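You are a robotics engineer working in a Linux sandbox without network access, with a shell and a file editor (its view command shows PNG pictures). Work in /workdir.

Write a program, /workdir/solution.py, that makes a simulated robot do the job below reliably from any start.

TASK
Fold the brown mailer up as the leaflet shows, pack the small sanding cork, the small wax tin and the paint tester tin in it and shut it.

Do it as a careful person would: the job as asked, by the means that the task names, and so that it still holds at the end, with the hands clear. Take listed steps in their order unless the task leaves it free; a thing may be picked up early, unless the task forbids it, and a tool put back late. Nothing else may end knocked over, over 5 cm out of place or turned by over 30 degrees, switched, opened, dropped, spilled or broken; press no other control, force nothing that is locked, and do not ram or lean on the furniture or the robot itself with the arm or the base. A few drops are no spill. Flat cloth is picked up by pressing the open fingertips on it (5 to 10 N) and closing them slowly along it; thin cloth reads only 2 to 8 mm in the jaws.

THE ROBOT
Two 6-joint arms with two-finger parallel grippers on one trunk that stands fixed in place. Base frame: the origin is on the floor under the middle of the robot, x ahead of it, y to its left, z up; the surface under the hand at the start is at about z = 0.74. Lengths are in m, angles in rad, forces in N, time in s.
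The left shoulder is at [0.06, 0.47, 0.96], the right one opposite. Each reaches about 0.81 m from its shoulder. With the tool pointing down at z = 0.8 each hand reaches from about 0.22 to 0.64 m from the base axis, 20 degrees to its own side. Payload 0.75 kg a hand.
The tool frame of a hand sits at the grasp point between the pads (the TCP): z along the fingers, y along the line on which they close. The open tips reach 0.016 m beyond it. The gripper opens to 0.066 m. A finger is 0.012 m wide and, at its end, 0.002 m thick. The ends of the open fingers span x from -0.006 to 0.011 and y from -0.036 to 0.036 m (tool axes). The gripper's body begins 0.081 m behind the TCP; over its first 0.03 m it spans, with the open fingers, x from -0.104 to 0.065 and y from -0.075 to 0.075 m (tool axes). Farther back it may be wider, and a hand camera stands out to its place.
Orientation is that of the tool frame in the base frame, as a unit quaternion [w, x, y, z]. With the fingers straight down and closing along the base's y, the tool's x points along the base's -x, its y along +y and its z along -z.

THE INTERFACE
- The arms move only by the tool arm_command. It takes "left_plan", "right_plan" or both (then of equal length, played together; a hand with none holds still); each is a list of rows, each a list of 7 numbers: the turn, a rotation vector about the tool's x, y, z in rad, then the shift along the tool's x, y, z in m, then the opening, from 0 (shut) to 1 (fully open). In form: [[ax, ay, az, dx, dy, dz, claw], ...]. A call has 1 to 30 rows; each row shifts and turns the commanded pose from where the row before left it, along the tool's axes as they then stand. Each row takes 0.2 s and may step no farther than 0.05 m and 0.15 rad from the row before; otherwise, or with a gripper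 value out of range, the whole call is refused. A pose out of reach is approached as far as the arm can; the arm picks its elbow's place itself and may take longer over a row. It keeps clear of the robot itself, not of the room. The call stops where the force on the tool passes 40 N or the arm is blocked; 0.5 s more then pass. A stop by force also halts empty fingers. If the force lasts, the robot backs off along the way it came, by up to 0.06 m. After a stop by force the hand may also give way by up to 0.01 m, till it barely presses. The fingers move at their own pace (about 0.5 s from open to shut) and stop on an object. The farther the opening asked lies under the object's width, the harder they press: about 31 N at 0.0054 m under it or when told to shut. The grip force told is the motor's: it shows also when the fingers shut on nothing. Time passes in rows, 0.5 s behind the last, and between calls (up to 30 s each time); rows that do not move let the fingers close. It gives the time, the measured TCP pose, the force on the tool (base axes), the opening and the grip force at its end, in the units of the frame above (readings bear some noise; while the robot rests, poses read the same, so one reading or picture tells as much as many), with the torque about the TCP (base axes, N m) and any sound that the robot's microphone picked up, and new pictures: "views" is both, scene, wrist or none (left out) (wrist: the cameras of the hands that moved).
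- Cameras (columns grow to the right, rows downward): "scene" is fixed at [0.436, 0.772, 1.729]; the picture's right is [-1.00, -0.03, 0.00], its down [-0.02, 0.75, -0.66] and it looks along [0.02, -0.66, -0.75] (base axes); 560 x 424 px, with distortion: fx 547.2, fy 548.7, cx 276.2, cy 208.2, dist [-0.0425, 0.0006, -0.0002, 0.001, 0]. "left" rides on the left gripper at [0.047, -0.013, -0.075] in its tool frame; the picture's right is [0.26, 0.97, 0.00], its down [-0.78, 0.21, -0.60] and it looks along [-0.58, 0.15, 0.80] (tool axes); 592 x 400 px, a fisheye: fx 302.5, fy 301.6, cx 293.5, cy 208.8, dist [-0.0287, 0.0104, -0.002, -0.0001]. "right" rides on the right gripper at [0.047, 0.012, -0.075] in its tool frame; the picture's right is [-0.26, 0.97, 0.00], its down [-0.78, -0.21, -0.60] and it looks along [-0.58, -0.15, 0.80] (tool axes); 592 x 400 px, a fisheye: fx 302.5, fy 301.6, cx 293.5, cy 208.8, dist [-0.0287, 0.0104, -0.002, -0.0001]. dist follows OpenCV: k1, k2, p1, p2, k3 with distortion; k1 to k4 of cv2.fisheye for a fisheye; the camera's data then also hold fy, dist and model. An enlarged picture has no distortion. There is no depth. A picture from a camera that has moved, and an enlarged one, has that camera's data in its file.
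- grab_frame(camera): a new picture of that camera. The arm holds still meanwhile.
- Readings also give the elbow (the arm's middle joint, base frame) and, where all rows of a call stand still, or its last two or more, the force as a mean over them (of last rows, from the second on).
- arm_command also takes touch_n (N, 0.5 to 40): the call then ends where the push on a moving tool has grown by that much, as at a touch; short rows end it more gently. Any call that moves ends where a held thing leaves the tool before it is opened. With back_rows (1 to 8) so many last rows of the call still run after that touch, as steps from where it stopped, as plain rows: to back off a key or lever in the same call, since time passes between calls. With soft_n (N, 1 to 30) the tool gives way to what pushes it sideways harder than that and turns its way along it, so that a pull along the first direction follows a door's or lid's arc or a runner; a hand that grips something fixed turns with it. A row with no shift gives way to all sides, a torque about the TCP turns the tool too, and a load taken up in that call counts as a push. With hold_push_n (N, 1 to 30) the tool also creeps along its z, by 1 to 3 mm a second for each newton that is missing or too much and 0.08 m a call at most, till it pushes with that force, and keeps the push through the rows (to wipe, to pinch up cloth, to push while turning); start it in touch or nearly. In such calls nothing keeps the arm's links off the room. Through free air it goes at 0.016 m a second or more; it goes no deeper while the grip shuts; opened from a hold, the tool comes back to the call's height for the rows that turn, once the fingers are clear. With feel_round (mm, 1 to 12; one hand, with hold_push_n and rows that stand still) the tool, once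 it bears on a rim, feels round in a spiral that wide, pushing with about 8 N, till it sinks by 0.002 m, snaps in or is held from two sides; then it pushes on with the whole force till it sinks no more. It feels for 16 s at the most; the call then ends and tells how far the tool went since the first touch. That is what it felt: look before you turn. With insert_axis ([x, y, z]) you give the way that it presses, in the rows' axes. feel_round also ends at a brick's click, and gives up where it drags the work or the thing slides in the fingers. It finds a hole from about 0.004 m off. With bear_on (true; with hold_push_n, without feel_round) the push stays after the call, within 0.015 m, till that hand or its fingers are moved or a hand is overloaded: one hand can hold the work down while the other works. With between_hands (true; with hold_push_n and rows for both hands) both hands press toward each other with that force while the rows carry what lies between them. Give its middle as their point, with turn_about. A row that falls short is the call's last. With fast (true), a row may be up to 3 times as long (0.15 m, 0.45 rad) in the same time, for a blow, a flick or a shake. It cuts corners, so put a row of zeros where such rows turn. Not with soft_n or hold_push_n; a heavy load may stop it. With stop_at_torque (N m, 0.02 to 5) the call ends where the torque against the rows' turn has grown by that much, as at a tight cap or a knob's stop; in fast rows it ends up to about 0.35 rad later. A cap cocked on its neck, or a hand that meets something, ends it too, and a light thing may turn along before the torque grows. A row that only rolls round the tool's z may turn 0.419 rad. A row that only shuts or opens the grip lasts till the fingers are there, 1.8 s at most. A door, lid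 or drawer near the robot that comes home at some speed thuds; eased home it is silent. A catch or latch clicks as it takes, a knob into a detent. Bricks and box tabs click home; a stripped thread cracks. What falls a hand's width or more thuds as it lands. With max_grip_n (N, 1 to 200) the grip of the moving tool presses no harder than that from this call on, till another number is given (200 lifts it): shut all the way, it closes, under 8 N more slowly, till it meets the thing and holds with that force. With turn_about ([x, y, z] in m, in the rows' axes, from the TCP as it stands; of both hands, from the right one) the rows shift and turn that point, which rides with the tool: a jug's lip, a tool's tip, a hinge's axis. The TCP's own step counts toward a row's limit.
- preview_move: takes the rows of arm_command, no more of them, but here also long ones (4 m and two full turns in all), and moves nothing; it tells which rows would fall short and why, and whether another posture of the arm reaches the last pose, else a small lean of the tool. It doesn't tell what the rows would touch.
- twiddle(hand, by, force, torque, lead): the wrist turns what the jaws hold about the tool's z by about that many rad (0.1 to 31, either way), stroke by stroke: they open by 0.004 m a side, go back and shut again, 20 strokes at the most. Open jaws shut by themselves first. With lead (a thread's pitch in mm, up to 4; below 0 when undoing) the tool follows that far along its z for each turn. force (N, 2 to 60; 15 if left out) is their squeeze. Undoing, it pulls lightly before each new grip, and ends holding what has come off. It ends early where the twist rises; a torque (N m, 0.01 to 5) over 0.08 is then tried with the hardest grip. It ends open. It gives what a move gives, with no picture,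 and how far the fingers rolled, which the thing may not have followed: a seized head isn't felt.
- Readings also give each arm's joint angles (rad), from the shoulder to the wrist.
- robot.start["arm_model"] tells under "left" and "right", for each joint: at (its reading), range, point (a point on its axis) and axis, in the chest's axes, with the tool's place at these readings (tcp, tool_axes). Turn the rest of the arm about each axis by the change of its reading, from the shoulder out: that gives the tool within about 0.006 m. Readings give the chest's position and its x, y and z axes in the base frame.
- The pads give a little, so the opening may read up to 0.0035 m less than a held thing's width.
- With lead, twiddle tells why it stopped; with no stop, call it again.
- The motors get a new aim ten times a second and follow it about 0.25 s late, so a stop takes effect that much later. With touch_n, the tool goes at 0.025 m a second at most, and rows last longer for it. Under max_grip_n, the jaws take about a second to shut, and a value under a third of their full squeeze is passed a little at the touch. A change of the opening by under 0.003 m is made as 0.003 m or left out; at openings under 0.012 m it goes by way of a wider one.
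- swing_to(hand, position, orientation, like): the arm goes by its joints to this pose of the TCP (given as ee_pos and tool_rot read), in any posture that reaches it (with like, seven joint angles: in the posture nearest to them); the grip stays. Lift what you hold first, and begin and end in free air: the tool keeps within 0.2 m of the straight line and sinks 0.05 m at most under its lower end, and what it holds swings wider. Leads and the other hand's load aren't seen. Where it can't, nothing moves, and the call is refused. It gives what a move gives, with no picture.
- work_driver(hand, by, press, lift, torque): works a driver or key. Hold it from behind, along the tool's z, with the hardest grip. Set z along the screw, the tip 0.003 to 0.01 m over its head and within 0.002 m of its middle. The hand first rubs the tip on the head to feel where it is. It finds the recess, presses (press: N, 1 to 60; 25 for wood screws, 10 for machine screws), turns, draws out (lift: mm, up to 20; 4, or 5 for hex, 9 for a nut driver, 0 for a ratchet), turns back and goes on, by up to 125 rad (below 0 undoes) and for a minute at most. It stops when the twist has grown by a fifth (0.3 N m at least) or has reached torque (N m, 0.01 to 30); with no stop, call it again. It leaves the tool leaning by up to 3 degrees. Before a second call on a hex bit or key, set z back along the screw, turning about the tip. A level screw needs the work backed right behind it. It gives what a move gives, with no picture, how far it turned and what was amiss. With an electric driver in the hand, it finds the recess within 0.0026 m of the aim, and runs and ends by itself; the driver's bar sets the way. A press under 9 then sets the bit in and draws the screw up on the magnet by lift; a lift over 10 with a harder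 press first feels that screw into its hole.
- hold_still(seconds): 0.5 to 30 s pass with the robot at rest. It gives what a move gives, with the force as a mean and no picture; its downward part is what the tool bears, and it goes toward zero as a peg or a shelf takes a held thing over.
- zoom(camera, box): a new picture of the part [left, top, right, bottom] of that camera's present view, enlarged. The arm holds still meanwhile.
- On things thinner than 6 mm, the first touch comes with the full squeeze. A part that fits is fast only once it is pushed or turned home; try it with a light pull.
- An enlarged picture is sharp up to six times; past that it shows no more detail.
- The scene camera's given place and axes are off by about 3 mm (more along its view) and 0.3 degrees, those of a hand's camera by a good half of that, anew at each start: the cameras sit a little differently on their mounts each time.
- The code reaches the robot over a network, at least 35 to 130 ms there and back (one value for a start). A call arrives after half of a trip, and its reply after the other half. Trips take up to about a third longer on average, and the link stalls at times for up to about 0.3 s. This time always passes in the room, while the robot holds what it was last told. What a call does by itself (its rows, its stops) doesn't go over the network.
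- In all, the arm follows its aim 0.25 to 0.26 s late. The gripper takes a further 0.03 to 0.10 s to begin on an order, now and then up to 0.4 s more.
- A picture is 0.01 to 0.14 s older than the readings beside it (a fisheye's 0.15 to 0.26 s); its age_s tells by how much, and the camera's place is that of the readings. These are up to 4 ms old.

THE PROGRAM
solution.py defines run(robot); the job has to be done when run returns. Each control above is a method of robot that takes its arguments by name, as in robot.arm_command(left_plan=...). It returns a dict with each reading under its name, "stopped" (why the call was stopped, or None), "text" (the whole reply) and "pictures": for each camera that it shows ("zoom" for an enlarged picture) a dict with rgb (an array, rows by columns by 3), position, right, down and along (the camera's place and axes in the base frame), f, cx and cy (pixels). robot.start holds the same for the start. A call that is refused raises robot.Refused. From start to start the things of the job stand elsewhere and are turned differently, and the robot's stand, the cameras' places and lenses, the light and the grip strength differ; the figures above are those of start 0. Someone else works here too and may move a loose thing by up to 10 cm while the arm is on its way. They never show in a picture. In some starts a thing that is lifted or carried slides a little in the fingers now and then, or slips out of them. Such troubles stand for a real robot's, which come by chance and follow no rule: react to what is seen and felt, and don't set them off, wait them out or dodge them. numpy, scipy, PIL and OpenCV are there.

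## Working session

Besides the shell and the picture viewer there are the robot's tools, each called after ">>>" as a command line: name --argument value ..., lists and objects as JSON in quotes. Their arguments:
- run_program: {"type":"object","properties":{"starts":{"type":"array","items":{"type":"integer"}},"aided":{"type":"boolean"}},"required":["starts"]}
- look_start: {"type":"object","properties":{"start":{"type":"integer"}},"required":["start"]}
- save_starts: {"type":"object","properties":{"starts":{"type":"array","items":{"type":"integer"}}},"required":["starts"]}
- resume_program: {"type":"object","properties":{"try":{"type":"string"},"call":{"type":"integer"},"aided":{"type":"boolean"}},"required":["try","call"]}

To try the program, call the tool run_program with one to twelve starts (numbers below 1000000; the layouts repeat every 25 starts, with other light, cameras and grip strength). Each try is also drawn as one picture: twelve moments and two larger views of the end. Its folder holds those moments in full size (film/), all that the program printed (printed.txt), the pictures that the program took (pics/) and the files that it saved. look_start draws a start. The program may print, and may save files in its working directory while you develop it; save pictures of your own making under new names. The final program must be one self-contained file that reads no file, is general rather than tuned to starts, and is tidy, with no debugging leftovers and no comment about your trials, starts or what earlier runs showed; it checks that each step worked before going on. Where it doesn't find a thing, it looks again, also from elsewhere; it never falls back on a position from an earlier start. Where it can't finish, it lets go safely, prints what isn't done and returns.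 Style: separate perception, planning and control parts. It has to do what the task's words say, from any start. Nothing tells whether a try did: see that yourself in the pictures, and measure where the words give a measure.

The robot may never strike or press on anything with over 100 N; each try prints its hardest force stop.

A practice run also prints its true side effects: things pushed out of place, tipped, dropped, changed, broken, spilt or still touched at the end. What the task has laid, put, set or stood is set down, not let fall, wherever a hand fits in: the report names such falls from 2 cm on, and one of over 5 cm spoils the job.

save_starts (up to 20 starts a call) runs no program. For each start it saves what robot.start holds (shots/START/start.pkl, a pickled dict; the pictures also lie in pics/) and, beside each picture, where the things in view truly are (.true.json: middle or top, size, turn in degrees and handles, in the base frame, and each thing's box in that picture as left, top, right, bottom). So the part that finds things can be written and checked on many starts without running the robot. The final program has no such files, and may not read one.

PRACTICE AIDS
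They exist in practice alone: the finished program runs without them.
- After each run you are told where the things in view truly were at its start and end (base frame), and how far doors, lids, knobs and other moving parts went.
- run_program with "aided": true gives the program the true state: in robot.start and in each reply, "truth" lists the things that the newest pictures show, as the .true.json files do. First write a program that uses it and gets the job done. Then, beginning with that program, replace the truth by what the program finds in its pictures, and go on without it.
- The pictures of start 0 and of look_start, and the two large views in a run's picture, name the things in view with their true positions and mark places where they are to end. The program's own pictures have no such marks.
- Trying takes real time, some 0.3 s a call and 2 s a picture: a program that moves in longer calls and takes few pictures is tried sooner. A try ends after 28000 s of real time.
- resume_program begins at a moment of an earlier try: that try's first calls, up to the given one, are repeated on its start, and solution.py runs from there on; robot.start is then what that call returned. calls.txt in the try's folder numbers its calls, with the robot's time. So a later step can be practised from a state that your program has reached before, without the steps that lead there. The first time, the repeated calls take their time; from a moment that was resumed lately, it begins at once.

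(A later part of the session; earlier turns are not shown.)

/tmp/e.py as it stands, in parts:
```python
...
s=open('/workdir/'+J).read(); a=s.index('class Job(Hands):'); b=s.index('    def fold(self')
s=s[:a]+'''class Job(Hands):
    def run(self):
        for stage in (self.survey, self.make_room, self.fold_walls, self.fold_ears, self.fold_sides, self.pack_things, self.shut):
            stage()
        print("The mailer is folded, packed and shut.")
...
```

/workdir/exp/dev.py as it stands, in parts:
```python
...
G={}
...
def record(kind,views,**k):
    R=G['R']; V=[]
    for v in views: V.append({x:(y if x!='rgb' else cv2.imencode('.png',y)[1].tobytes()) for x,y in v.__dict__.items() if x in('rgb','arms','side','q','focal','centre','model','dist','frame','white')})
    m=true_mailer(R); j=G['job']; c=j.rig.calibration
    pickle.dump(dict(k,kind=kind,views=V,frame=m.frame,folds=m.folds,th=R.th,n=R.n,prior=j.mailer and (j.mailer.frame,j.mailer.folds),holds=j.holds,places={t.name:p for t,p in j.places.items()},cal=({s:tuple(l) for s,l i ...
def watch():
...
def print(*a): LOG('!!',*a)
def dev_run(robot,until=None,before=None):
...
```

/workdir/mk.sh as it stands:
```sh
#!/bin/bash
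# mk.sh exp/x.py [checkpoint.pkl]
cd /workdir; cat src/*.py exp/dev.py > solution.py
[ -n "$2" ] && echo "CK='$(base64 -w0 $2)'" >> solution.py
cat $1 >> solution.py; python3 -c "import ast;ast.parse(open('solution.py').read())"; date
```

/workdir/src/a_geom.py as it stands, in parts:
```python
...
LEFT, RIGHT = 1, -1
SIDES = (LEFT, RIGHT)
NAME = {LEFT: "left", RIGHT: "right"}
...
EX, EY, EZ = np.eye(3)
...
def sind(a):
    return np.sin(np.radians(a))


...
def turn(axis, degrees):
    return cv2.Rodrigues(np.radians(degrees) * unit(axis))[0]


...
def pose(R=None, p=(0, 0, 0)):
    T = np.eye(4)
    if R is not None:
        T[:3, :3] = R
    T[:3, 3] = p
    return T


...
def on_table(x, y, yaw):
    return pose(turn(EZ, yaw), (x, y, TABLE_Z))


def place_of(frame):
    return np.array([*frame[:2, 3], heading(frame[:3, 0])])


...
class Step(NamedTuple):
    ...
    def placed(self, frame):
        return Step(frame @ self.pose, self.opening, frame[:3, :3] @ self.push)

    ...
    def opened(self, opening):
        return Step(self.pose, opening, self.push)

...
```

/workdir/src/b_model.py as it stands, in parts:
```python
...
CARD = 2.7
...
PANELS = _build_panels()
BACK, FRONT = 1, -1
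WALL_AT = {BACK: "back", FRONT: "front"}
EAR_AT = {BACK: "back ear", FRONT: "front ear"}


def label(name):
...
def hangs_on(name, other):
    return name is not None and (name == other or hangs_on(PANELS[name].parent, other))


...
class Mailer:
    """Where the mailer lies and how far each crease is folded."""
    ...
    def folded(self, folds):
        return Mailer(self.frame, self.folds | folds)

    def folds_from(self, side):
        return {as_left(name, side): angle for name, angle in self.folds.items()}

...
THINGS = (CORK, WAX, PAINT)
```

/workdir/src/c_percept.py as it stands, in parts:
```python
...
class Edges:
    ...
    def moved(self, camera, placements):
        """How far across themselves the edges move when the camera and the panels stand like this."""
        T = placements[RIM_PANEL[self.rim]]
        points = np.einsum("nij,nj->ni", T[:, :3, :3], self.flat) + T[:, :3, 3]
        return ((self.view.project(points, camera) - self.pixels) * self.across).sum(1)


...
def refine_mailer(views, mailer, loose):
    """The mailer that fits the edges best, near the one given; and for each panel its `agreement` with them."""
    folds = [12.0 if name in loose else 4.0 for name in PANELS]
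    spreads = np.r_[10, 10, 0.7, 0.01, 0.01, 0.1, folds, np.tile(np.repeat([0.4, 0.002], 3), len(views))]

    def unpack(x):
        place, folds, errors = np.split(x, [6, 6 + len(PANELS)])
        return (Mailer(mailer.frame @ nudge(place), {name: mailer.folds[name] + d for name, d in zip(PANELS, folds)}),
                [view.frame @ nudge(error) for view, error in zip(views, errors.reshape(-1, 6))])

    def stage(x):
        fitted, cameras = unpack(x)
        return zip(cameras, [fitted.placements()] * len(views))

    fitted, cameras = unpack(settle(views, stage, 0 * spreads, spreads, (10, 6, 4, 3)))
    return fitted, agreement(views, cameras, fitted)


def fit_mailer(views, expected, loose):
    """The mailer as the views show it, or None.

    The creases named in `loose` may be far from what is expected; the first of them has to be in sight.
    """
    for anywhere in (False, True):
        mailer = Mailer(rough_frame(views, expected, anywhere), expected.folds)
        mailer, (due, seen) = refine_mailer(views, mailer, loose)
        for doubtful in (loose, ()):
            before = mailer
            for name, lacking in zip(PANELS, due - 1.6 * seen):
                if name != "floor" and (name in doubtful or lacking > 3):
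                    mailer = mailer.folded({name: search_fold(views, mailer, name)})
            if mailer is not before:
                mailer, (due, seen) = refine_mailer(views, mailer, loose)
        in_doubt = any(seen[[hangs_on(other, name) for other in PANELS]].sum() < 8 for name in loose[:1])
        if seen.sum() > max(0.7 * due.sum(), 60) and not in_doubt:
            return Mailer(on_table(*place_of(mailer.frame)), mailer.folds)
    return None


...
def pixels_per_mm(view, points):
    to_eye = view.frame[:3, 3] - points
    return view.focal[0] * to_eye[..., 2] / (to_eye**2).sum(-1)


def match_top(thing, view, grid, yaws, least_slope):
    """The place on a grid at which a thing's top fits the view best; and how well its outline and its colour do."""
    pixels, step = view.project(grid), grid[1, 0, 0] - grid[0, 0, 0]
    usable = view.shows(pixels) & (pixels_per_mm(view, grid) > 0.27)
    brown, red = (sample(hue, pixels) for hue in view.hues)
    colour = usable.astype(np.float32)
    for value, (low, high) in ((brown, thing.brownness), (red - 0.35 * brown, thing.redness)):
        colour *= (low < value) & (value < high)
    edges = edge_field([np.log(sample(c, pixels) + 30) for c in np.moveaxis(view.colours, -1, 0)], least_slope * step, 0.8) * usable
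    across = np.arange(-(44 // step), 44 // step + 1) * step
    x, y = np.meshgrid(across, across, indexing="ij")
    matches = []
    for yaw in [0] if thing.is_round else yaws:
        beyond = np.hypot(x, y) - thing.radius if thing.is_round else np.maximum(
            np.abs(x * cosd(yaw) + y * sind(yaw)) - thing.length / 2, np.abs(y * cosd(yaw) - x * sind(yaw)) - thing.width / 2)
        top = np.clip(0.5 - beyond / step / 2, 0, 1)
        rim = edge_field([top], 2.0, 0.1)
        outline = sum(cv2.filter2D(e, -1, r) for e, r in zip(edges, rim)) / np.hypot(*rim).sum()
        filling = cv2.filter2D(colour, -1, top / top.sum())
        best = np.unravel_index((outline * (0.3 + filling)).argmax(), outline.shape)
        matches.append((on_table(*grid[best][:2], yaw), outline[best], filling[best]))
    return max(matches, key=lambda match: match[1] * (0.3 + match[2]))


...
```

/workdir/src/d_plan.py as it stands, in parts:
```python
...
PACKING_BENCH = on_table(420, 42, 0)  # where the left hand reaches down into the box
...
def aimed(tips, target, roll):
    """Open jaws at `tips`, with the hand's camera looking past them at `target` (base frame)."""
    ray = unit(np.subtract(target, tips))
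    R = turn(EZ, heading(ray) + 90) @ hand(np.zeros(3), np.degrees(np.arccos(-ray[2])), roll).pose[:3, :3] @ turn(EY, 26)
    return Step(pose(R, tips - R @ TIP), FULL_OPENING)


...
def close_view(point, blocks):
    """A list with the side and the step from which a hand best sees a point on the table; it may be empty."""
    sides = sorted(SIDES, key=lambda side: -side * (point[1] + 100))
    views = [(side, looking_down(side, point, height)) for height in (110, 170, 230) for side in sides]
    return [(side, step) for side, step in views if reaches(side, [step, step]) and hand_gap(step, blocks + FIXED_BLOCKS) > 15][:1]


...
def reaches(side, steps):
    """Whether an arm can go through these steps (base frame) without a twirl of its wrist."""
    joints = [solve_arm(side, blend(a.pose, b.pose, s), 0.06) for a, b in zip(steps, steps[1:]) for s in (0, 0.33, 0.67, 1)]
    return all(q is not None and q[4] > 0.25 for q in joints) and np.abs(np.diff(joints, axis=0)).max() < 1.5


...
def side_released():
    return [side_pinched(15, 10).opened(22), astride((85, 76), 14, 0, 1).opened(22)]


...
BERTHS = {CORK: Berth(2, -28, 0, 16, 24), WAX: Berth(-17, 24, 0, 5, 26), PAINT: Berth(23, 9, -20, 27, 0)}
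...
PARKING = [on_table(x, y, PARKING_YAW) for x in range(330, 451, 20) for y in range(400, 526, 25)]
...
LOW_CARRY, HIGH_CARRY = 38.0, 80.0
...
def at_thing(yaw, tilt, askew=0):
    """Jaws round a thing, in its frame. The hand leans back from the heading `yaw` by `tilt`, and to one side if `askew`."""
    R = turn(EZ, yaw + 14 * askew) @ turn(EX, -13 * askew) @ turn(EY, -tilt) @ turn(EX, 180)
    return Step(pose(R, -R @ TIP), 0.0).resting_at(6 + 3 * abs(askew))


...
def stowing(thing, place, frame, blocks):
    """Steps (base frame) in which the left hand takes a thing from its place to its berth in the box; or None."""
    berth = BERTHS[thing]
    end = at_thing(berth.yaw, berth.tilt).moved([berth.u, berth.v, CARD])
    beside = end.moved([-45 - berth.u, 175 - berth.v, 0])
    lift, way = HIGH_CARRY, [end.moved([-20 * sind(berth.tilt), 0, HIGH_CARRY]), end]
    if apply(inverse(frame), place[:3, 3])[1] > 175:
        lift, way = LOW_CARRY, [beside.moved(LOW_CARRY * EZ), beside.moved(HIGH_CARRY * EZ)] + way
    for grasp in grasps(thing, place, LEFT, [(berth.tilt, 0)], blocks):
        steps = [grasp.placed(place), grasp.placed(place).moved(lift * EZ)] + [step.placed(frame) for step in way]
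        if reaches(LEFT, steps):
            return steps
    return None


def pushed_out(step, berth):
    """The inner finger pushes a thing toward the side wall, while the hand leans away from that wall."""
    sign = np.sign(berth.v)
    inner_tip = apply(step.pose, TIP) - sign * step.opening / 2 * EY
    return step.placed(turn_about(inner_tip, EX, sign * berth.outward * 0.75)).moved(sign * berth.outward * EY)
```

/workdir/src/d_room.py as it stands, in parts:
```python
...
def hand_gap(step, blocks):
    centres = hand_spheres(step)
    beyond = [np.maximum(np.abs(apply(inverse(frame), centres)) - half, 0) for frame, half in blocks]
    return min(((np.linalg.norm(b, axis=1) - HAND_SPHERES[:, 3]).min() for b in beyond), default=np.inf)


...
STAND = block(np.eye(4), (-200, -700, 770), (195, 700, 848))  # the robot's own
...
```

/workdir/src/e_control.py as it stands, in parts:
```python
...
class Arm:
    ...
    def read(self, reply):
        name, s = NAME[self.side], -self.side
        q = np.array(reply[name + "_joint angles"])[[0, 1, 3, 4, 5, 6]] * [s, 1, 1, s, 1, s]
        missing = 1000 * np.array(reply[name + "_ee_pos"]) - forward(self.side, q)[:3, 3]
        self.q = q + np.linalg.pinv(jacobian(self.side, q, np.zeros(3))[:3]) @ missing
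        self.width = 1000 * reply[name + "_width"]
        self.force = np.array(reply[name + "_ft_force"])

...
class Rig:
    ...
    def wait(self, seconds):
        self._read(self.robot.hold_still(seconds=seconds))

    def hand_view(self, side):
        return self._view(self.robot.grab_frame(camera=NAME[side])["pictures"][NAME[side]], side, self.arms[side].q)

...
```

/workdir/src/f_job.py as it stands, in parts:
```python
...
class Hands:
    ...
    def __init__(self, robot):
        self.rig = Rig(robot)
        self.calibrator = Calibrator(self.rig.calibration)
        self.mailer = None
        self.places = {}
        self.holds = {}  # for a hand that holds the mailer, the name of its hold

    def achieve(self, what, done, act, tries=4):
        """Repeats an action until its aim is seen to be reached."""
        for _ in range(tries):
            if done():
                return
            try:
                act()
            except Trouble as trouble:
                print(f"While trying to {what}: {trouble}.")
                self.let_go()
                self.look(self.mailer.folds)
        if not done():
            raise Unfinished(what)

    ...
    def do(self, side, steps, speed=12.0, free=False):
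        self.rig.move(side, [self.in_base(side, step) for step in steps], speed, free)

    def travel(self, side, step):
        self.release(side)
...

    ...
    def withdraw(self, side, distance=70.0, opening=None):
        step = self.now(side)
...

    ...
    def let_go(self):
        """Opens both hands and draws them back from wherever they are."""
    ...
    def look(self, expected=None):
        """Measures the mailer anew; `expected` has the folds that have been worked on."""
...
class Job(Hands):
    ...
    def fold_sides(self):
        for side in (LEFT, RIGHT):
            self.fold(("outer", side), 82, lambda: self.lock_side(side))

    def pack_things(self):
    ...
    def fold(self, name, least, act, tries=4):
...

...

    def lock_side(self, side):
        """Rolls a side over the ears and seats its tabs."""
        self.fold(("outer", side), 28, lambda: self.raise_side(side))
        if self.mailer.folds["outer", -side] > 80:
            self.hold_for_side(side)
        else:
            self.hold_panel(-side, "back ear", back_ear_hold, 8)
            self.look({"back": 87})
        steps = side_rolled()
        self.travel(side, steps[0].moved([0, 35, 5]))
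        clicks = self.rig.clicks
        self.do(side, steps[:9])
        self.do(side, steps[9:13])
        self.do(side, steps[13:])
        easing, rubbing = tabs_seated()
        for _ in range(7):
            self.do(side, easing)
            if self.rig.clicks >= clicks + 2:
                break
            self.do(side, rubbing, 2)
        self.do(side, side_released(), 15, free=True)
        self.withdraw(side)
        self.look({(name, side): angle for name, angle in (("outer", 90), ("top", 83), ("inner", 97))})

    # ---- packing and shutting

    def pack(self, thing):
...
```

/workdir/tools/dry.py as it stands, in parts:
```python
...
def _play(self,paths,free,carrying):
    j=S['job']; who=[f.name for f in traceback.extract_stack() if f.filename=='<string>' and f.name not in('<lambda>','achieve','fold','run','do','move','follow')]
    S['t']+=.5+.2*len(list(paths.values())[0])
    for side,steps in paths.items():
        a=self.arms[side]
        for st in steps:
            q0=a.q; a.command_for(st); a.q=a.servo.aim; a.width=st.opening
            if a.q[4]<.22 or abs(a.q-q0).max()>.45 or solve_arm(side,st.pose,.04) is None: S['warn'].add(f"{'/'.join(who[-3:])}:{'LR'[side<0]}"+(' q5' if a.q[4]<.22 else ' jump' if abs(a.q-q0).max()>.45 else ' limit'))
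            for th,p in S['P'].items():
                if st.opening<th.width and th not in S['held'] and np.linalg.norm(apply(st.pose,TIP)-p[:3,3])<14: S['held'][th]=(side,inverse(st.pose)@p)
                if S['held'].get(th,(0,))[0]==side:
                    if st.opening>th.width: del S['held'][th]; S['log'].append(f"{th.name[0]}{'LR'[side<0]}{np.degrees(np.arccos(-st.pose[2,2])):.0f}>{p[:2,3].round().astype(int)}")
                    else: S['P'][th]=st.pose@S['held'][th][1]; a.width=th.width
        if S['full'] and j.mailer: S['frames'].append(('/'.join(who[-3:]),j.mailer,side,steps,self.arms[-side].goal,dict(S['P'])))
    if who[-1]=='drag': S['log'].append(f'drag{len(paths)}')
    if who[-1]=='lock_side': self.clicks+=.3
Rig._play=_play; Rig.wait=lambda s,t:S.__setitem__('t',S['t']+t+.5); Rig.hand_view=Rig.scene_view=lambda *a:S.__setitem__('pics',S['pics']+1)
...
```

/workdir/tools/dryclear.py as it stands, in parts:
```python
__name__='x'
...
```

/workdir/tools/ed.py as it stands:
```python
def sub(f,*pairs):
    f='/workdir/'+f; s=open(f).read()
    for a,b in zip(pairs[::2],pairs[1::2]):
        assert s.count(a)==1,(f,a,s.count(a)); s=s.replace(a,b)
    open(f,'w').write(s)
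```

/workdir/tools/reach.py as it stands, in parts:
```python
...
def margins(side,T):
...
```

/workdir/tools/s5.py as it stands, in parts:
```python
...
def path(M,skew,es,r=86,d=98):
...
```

View /workdir/view/a.png

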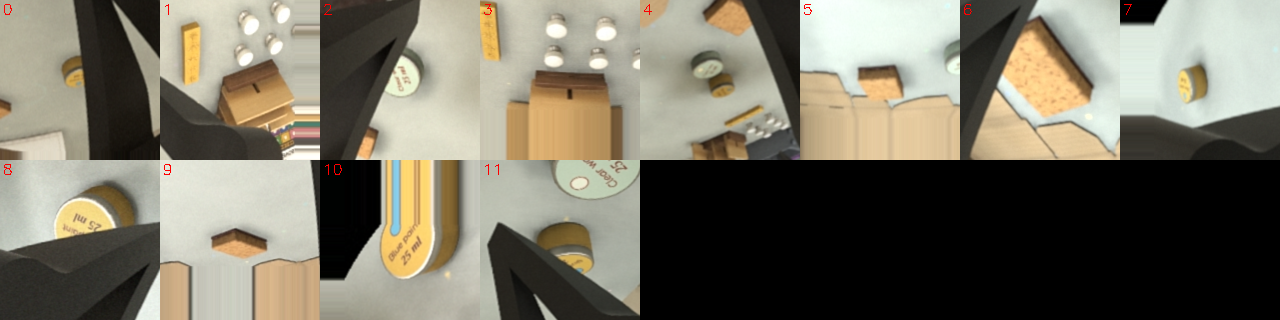

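```bash
cd /workdir && python3 - <<'E'
import sys,re; sys.path.insert(0,'tools')
from ed import sub
sub('src/c_percept.py','(pixels_per_mm(view, grid) > 0.27)','(pixels_per_mm(view, grid) > 0.27) & (np.hypot(grid[..., 0], grid[..., 1]) < 800)',
'''    folds = [12.0 if name in loose else 4.0 for name in PANELS]''','''    folds = [12.0 if name in loose else 4.0 if name in mailer.free_folds() else 0.001 for name in PANELS]''',
'''                if name != "floor" and (name in doubtful or lacking > 3):''','''                if name in doubtful or (lacking > 3 and name in mailer.free_folds()):''',
'''        in_doubt = any(seen[[hangs_on(other, name) for other in PANELS]].sum() < 8 for name in loose[:1])
        if seen.sum() > max(0.7 * due.sum(), 60) and not in_doubt:
            return Mailer(on_table(*place_of(mailer.frame)), mailer.folds)''','''        in_doubt = any(seen[[hangs_on(other, name) for other in PANELS]].sum() < 8 for name in loose[:1])
        if seen.sum() > max(0.7 * due.sum(), 60) and not in_doubt:
            return Mailer(on_table(*place_of(mailer.frame)), mailer.folds | mailer.locked_folds())''')
sub('src/d_plan.py','for height in (110, 170, 230)','for height in (125, 170, 230)','s), 0.06) for a, b in zip','s), 0.03) for a, b in zip')
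sub('src/b_model.py','''    def folds_from(self, side):''','''    def is_rolled(self, side):
        return self.folds["outer", side] > 80 and self.folds["top", side] + self.folds["inner", side] > 150

    def locked_folds(self):
        """The folds that the rolled sides hold fast."""
        sides = [side for side in SIDES if self.is_rolled(side)]
        walls = {"front": 89.6, "back": 89.6} if len(sides) == 2 else {}
        return {"floor": 0.0} | walls | {(name, side): angle for side in sides for name, angle in ROLLED.items()}

    def free_folds(self):
        return {name: angle for name, angle in self.folds.items() if name not in self.locked_folds()}

    def folds_from(self, side):''','''EAR_AT = {BACK: "back ear", FRONT: "front ear"}
''','''EAR_AT = {BACK: "back ear", FRONT: "front ear"}
ROLLED = {"outer": 89.6, "top": 82.0, "inner": 98.0, "front ear": 89.6, "back ear": 89.6}
''')
sub('src/f_job.py','self.look(self.mailer.folds)','self.look(self.mailer.free_folds())',
'''        self.holds = {}  # for a hand that holds the mailer, the name of its hold
''','''        self.holds = {}  # for a hand that holds the mailer, the name of its hold
        self.seatings = {side: [] for side in SIDES}  # for each go at a side's tabs, whether they clicked home
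''',
'''            self.fold(("outer", side), 82, lambda: self.lock_side(side))
''','''            self.achieve(f"lock the {NAME[side]} side", lambda: self.is_locked(side), lambda: self.lock_side(side), 5)
''',
'''    def lock_side(self, side):''','''    def is_locked(self, side):
        """A side is locked if it stays rolled, and its tabs were heard or have been rubbed down over and over."""
        return self.mailer.is_rolled(side) and (any(self.seatings[side]) or len(self.seatings[side]) >= 3)

    def lock_side(self, side):''',
'''        if self.mailer.folds["outer", -side] > 80:''','''        if self.mailer.is_rolled(-side):''',
'''        self.do(side, side_released(), 15, free=True)
        self.withdraw(side)
        self.look({(name, side): angle for name, angle in (("outer", 90), ("top", 83), ("inner", 97))})
''','''        self.do(side, side_released(), 15, free=True)
        self.withdraw(side)
        self.seatings[side].append(self.rig.clicks >= clicks + 2)
        self.mailer = self.mailer.folded({(name, side): ROLLED[name] for name in ("top", "inner")})
        self.look({("outer", side): 90})
''')
E
cat > /tmp/a.py <<'E'
exec(open('/workdir/tools/reach.py').read())
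np.set_printoptions(precision=2)
for th in THINGS:
    b=BERTHS[th]; end=at_thing(b.yaw,b.tilt).moved([b.u,b.v,CARD]); beside = end.moved([-45 - b.u, 175 - b.v, 0])
    way=[beside.moved(LOW_CARRY * EZ), beside.moved(HIGH_CARRY * EZ),end.moved([-20 * sind(b.tilt), 0, HIGH_CARRY]), end,pushed_out(end.opened(th.width+8),b)]
    for F in (PACKING_BENCH,on_table(431,31,-2),on_table(408,52,4)):
        print(th.name[:3],place_of(F),*['%.2f/%d'%((m:=margins(LEFT,s.placed(F).pose)[0]).min(),m.argmin()+1) for s in way],[int(hand_gap(s.placed(F),[STAND])) for s in way],''.join('.x'[stowing(th,p@pose(turn(EZ,0)),F,[]) is None] for p in PARKING))
E
python3 /tmp/a.py
```

```text
san [420.  42.   0.] 0.45/5 0.57/5 0.39/2 0.25/2 0.36/2 [34, 65, 92, 65, 66] ..........................................
san [431.  31.  -2.] 0.47/5 0.59/5 0.34/2 0.20/2 0.32/2 [48, 75, 100, 75, 76] ..........................................
san [408.  52.   4.] 0.45/5 0.58/5 0.43/2 0.29/2 0.40/2 [17, 55, 85, 56, 55] ..........................................
wax [420.  42.   0.] 0.63/5 0.64/6 0.50/2 0.37/2 0.23/2 [64, 95, 112, 72, 72] ..........................................
wax [431.  31.  -2.] 0.60/6 0.59/6 0.45/2 0.32/2 0.17/2 [78, 106, 120, 83, 83] ..........................................
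wax [408.  52.   4.] 0.60/5 0.72/5 0.55/2 0.41/2 0.28/2 [47, 83, 103, 59, 61] ..........................................
pai [420.  42.   0.] 0.15/5 0.25/5 0.58/5 0.42/2 0.42/2 [13, 40, 85, 77, 77] xxxxxxxxxxxxxxxxxxxxxxxxxxxxxxxxxxxxxxxxxx
pai [431.  31.  -2.] 0.14/5 0.25/5 0.55/2 0.39/2 0.39/2 [31, 52, 96, 91, 91] xxxxxxxxxxxxxxxxxxxxxxxxxxxxxxxxxxxxxxxxxx
pai [408.  52.   4.] 0.19/5 0.29/5 0.59/5 0.43/5 0.43/5 [-9, 27, 71, 62, 62] ..........................................
```

```bash
cd /workdir && python3 - <<'E'
import sys,re; sys.path.insert(0,'tools')
from ed import sub
sub('src/d_plan.py','[-45 - berth.u, 175 - berth.v, 0]','[-15 - berth.u, 155 - berth.v, 0]','[1] > 175:','[1] > 155:','q[4] > 0.25 for','q[4] > 0.2 for')
E
sed -i 's/-45 - b.u, 175/-15 - b.u, 155/' /tmp/a.py; python3 /tmp/a.py | tail -4; python3 tools/dryclear.py | cut -c1-150;  for s in 111 117 123; do echo == $s; sed -n '/ drag |/,/fold_ears/p' runs/058_start$s/log.txt | cut -c1-140 | sed 's/real [0-9]*//' | awk '/fold_walls/{w=1} !w||/^#|\?\?|!!|call/' | head -44; done
```

```text
wax [408.  52.   4.] 0.66/5 0.72/6 0.55/2 0.41/2 0.28/2 [70, 100, 103, 59, 61] ..........................................
pai [420.  42.   0.] 0.18/5 0.29/5 0.58/5 0.42/2 0.42/2 [42, 61, 85, 77, 77] ..........................................
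pai [431.  31.  -2.] 0.19/5 0.30/5 0.55/2 0.39/2 0.39/2 [59, 76, 96, 91, 91] ..........................................
pai [408.  52.   4.] 0.21/5 0.31/5 0.59/5 0.43/5 0.43/5 [17, 42, 71, 62, 62] ..........................................
The mailer is folded, packed and shut.
19 t1168 pics 172 cpu4 [13, 13] sL0>[330 425] pL0>[330 525] wL0>[430 400] sL16>[427   5] wL5>[408  57] pL27>[448  42] fold_flaps/turn_flap/_play:L jum
set_aside/carry/_play L  Ld405/plat 10@2/3
fold_sides/lock_side/_play L  Lrail/Rrail -2@2/3
pack/carry/_play L  Lfing+/innerR 2@0/2
pack_things/pack/_play L  Lfing+/innerR -2@3/5, Lfing+/topR -1@3/5, Ltip+/innerR 2@3/5
pack_things/pack/_play L  Lfing-/innerL 1@3/5, Lfing-/topL 2@3/5, Lfing+/front 2@3/5
pack/carry/_play L  Lfing-/innerL 2@0/2, Lfing+/front 3@0/2
pack_things/pack/_play L  Lfing-/innerL 2@0/2, Lfing+/front 3@0/2
shut/shut_lid/_play L  Lrail/tuck -7@18/20
== 111
# 99 drag | t 163   
    108 l [ 52 245   6] m [0 3 0] f [ 2  0 -5] w20  box 302 -18 742 yaw -88 tilt 0
    113 r [240  -2  12] m [-2  1 -4] f [ 3 -3 -1] w26  
    cal 13 25 [ -2.  -7.   7. 123.  -0.  17.] [  0.   4.  -2.   5. -33.  54.]
# 166 fold_walls | t 288   
# 166 stand_wall_up 1 | t 288   
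# 166 raise_wall 1 | t 288   
# 166 nip_ear 1 | t 288   
# 219 stand_wall_up -1 | t 393  beL=-1 
# 219 raise_wall -1 | t 393   
# 219 nip_ear -1 | t 393   
    ?? 238 fit [-2.5 -1.1  0.2]
# 270 fold_ears | t 488   
== 117
# 111 drag | t 178   
    117 r [  0 182  13] m [ 0  2 -1] f [ 1 -1  0] w20  box 342 -157 742 yaw -60 tilt 0
    120 l [118 114   8] m [0 3 0] f [ 1 -2 -4] w20  box 305 -29 742 yaw -79 tilt 0
# 132 drag | t 210   
    142 l [166  -3   6] m [2 1 0] f [-1 -3 -7] w20  box 306 -11 742 yaw -85 tilt 0
    143 l [165   1   6] m [0 0 0] f [ 0  0 -1] w20  box 306 -9 741 yaw -86 tilt 0
    145 l [154  32  96] m [-3  0 -2] f [-4  5  5] w26  box 304 -8 742 yaw -86 tilt 0
    cal 13 26 [ -1.  -1.   2.  49. -37. -52.] [ -1.   1.   5.  35.  20. -45.]
# 200 fold_walls | t 331   
# 200 stand_wall_up 1 | t 331   
# 200 raise_wall 1 | t 331   
# 200 nip_ear 1 | t 331   
# 253 stand_wall_up -1 | t 434   
# 253 raise_wall -1 | t 434   
# 253 nip_ear -1 | t 434   
# 304 fold_ears | t 529   
== 123
# 99 drag | t 140   
    108 l [  75 -138    5] m [-2  0  0] f [ 4  3 -6] w20  box 430 -63 741 yaw 164 tilt 0
    108 r [-80 -38   6] m [ 0 -4  1] f [-3  3 -9] w20  
    111 l [ -26 -138   96] m [-2  1 -1] f [ 0 -1  1] w26  box 429 -61 741 yaw 164 tilt 0
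    113 r [   1 -119   13] m [ 1  1 -4] f [1 1 2] w26  
# 120 drag | t 174   
    123 l [-83   0  13] m [1 3 5] f [ 1  1 -4] w20  
    130 l [ -72 -170    3] m [ 1 -2  0] f [ 1 -2 -7] w20  box 384 11 742 yaw -154 tilt 0
# 142 drag | t 209   
    152 l [-129  -27    3] m [-2 -2  0] f [ 1 -1 -7] w20  box 324 45 742 yaw -112 tilt 0
    ?? 164 fit [ 1.9 -0.1 -0.1] tR -10/0 iR 13/0
# 164 drag | t 245   
    174 l [-70 119   7] m [0 2 0] f [ 10 -10 -18] w19  box 306 24 742 yaw -100 tilt 0
    ?? 186 fit [0.  0.6 0.7] tR -11/0 iR 12/0
# 186 drag | t 278   
    196 l [-18  91   7] m [-1  1  0] f [  4  -9 -11] w20  box 305 4 741 yaw -92 tilt 0
    ?? 208 fit [-0.7 -0.3 -0.1] tR -11/0 iR 11/0
    cal 13 23 [ 0. -2.  6. -1. -1. 62.] [ -1.   4.   3.  35.   6. -34.]
    ?? 254 fit [ 0.3  0.  -0.1] tR -10/0 iR 11/0
# 254 fold_walls | t 398   
# 254 stand_wall_up 1 | t 398   
# 254 raise_wall 1 | t 398   
# 254 nip_ear 1 | t 398   
    ?? 292 fit [ 0.3 -0.  -0.3] tR -10/0 iR 9/0
    ?? 307 fit [-1.2  1.1  0.1] tR -8/1 iR 10/0
# 307 stand_wall_up -1 | t 504   
# 307 raise_wall -1 | t 504   
# 307 nip_ear -1 | t 504   
    ?? 345 fit [ 0.1 -0.5  0.6] tR -6/1 iR 7/0
    ?? 358 fit [0.2 0.5 0.1] tR -6/1 iR 7/0
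# 358 fold_ears | t 599   
```

```bash
cd /workdir && cat > exp/full.py <<'E'
def run(robot):
    watch(); dev_run(robot); job=G['job']
    if job.stage=='shut' and job.mailer.folds['lid']>40:
        job.let_go()
        for h in (50,85):
            F=job.mailer.frame; V=[]
            for side in SIDES:
                job.travel(side,aimed(np.array([-25,200,h]),np.array([-25,85,55]),0)); job.rig.wait(.5); V.append(job.rig.hand_view(side))
            record('low',V)
E
sed -i "s/if who\[-1\]=='lock_side': self.clicks+=.3/if 'lock_side' in who[-2:]: self.clicks+=.3/" tools/dry.py; python3 tools/dry.py full 3 | cut -c1-100; ./mk.sh exp/full.py
```

```text
The mailer is folded, packed and shut.
3 t950 pics 158 cpu3 [11, 13] sL0>[330 400] wL0>[330 500] pL30>[430 400] drag2 sL16>[427   5] wL5>[4
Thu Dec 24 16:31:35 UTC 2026
```

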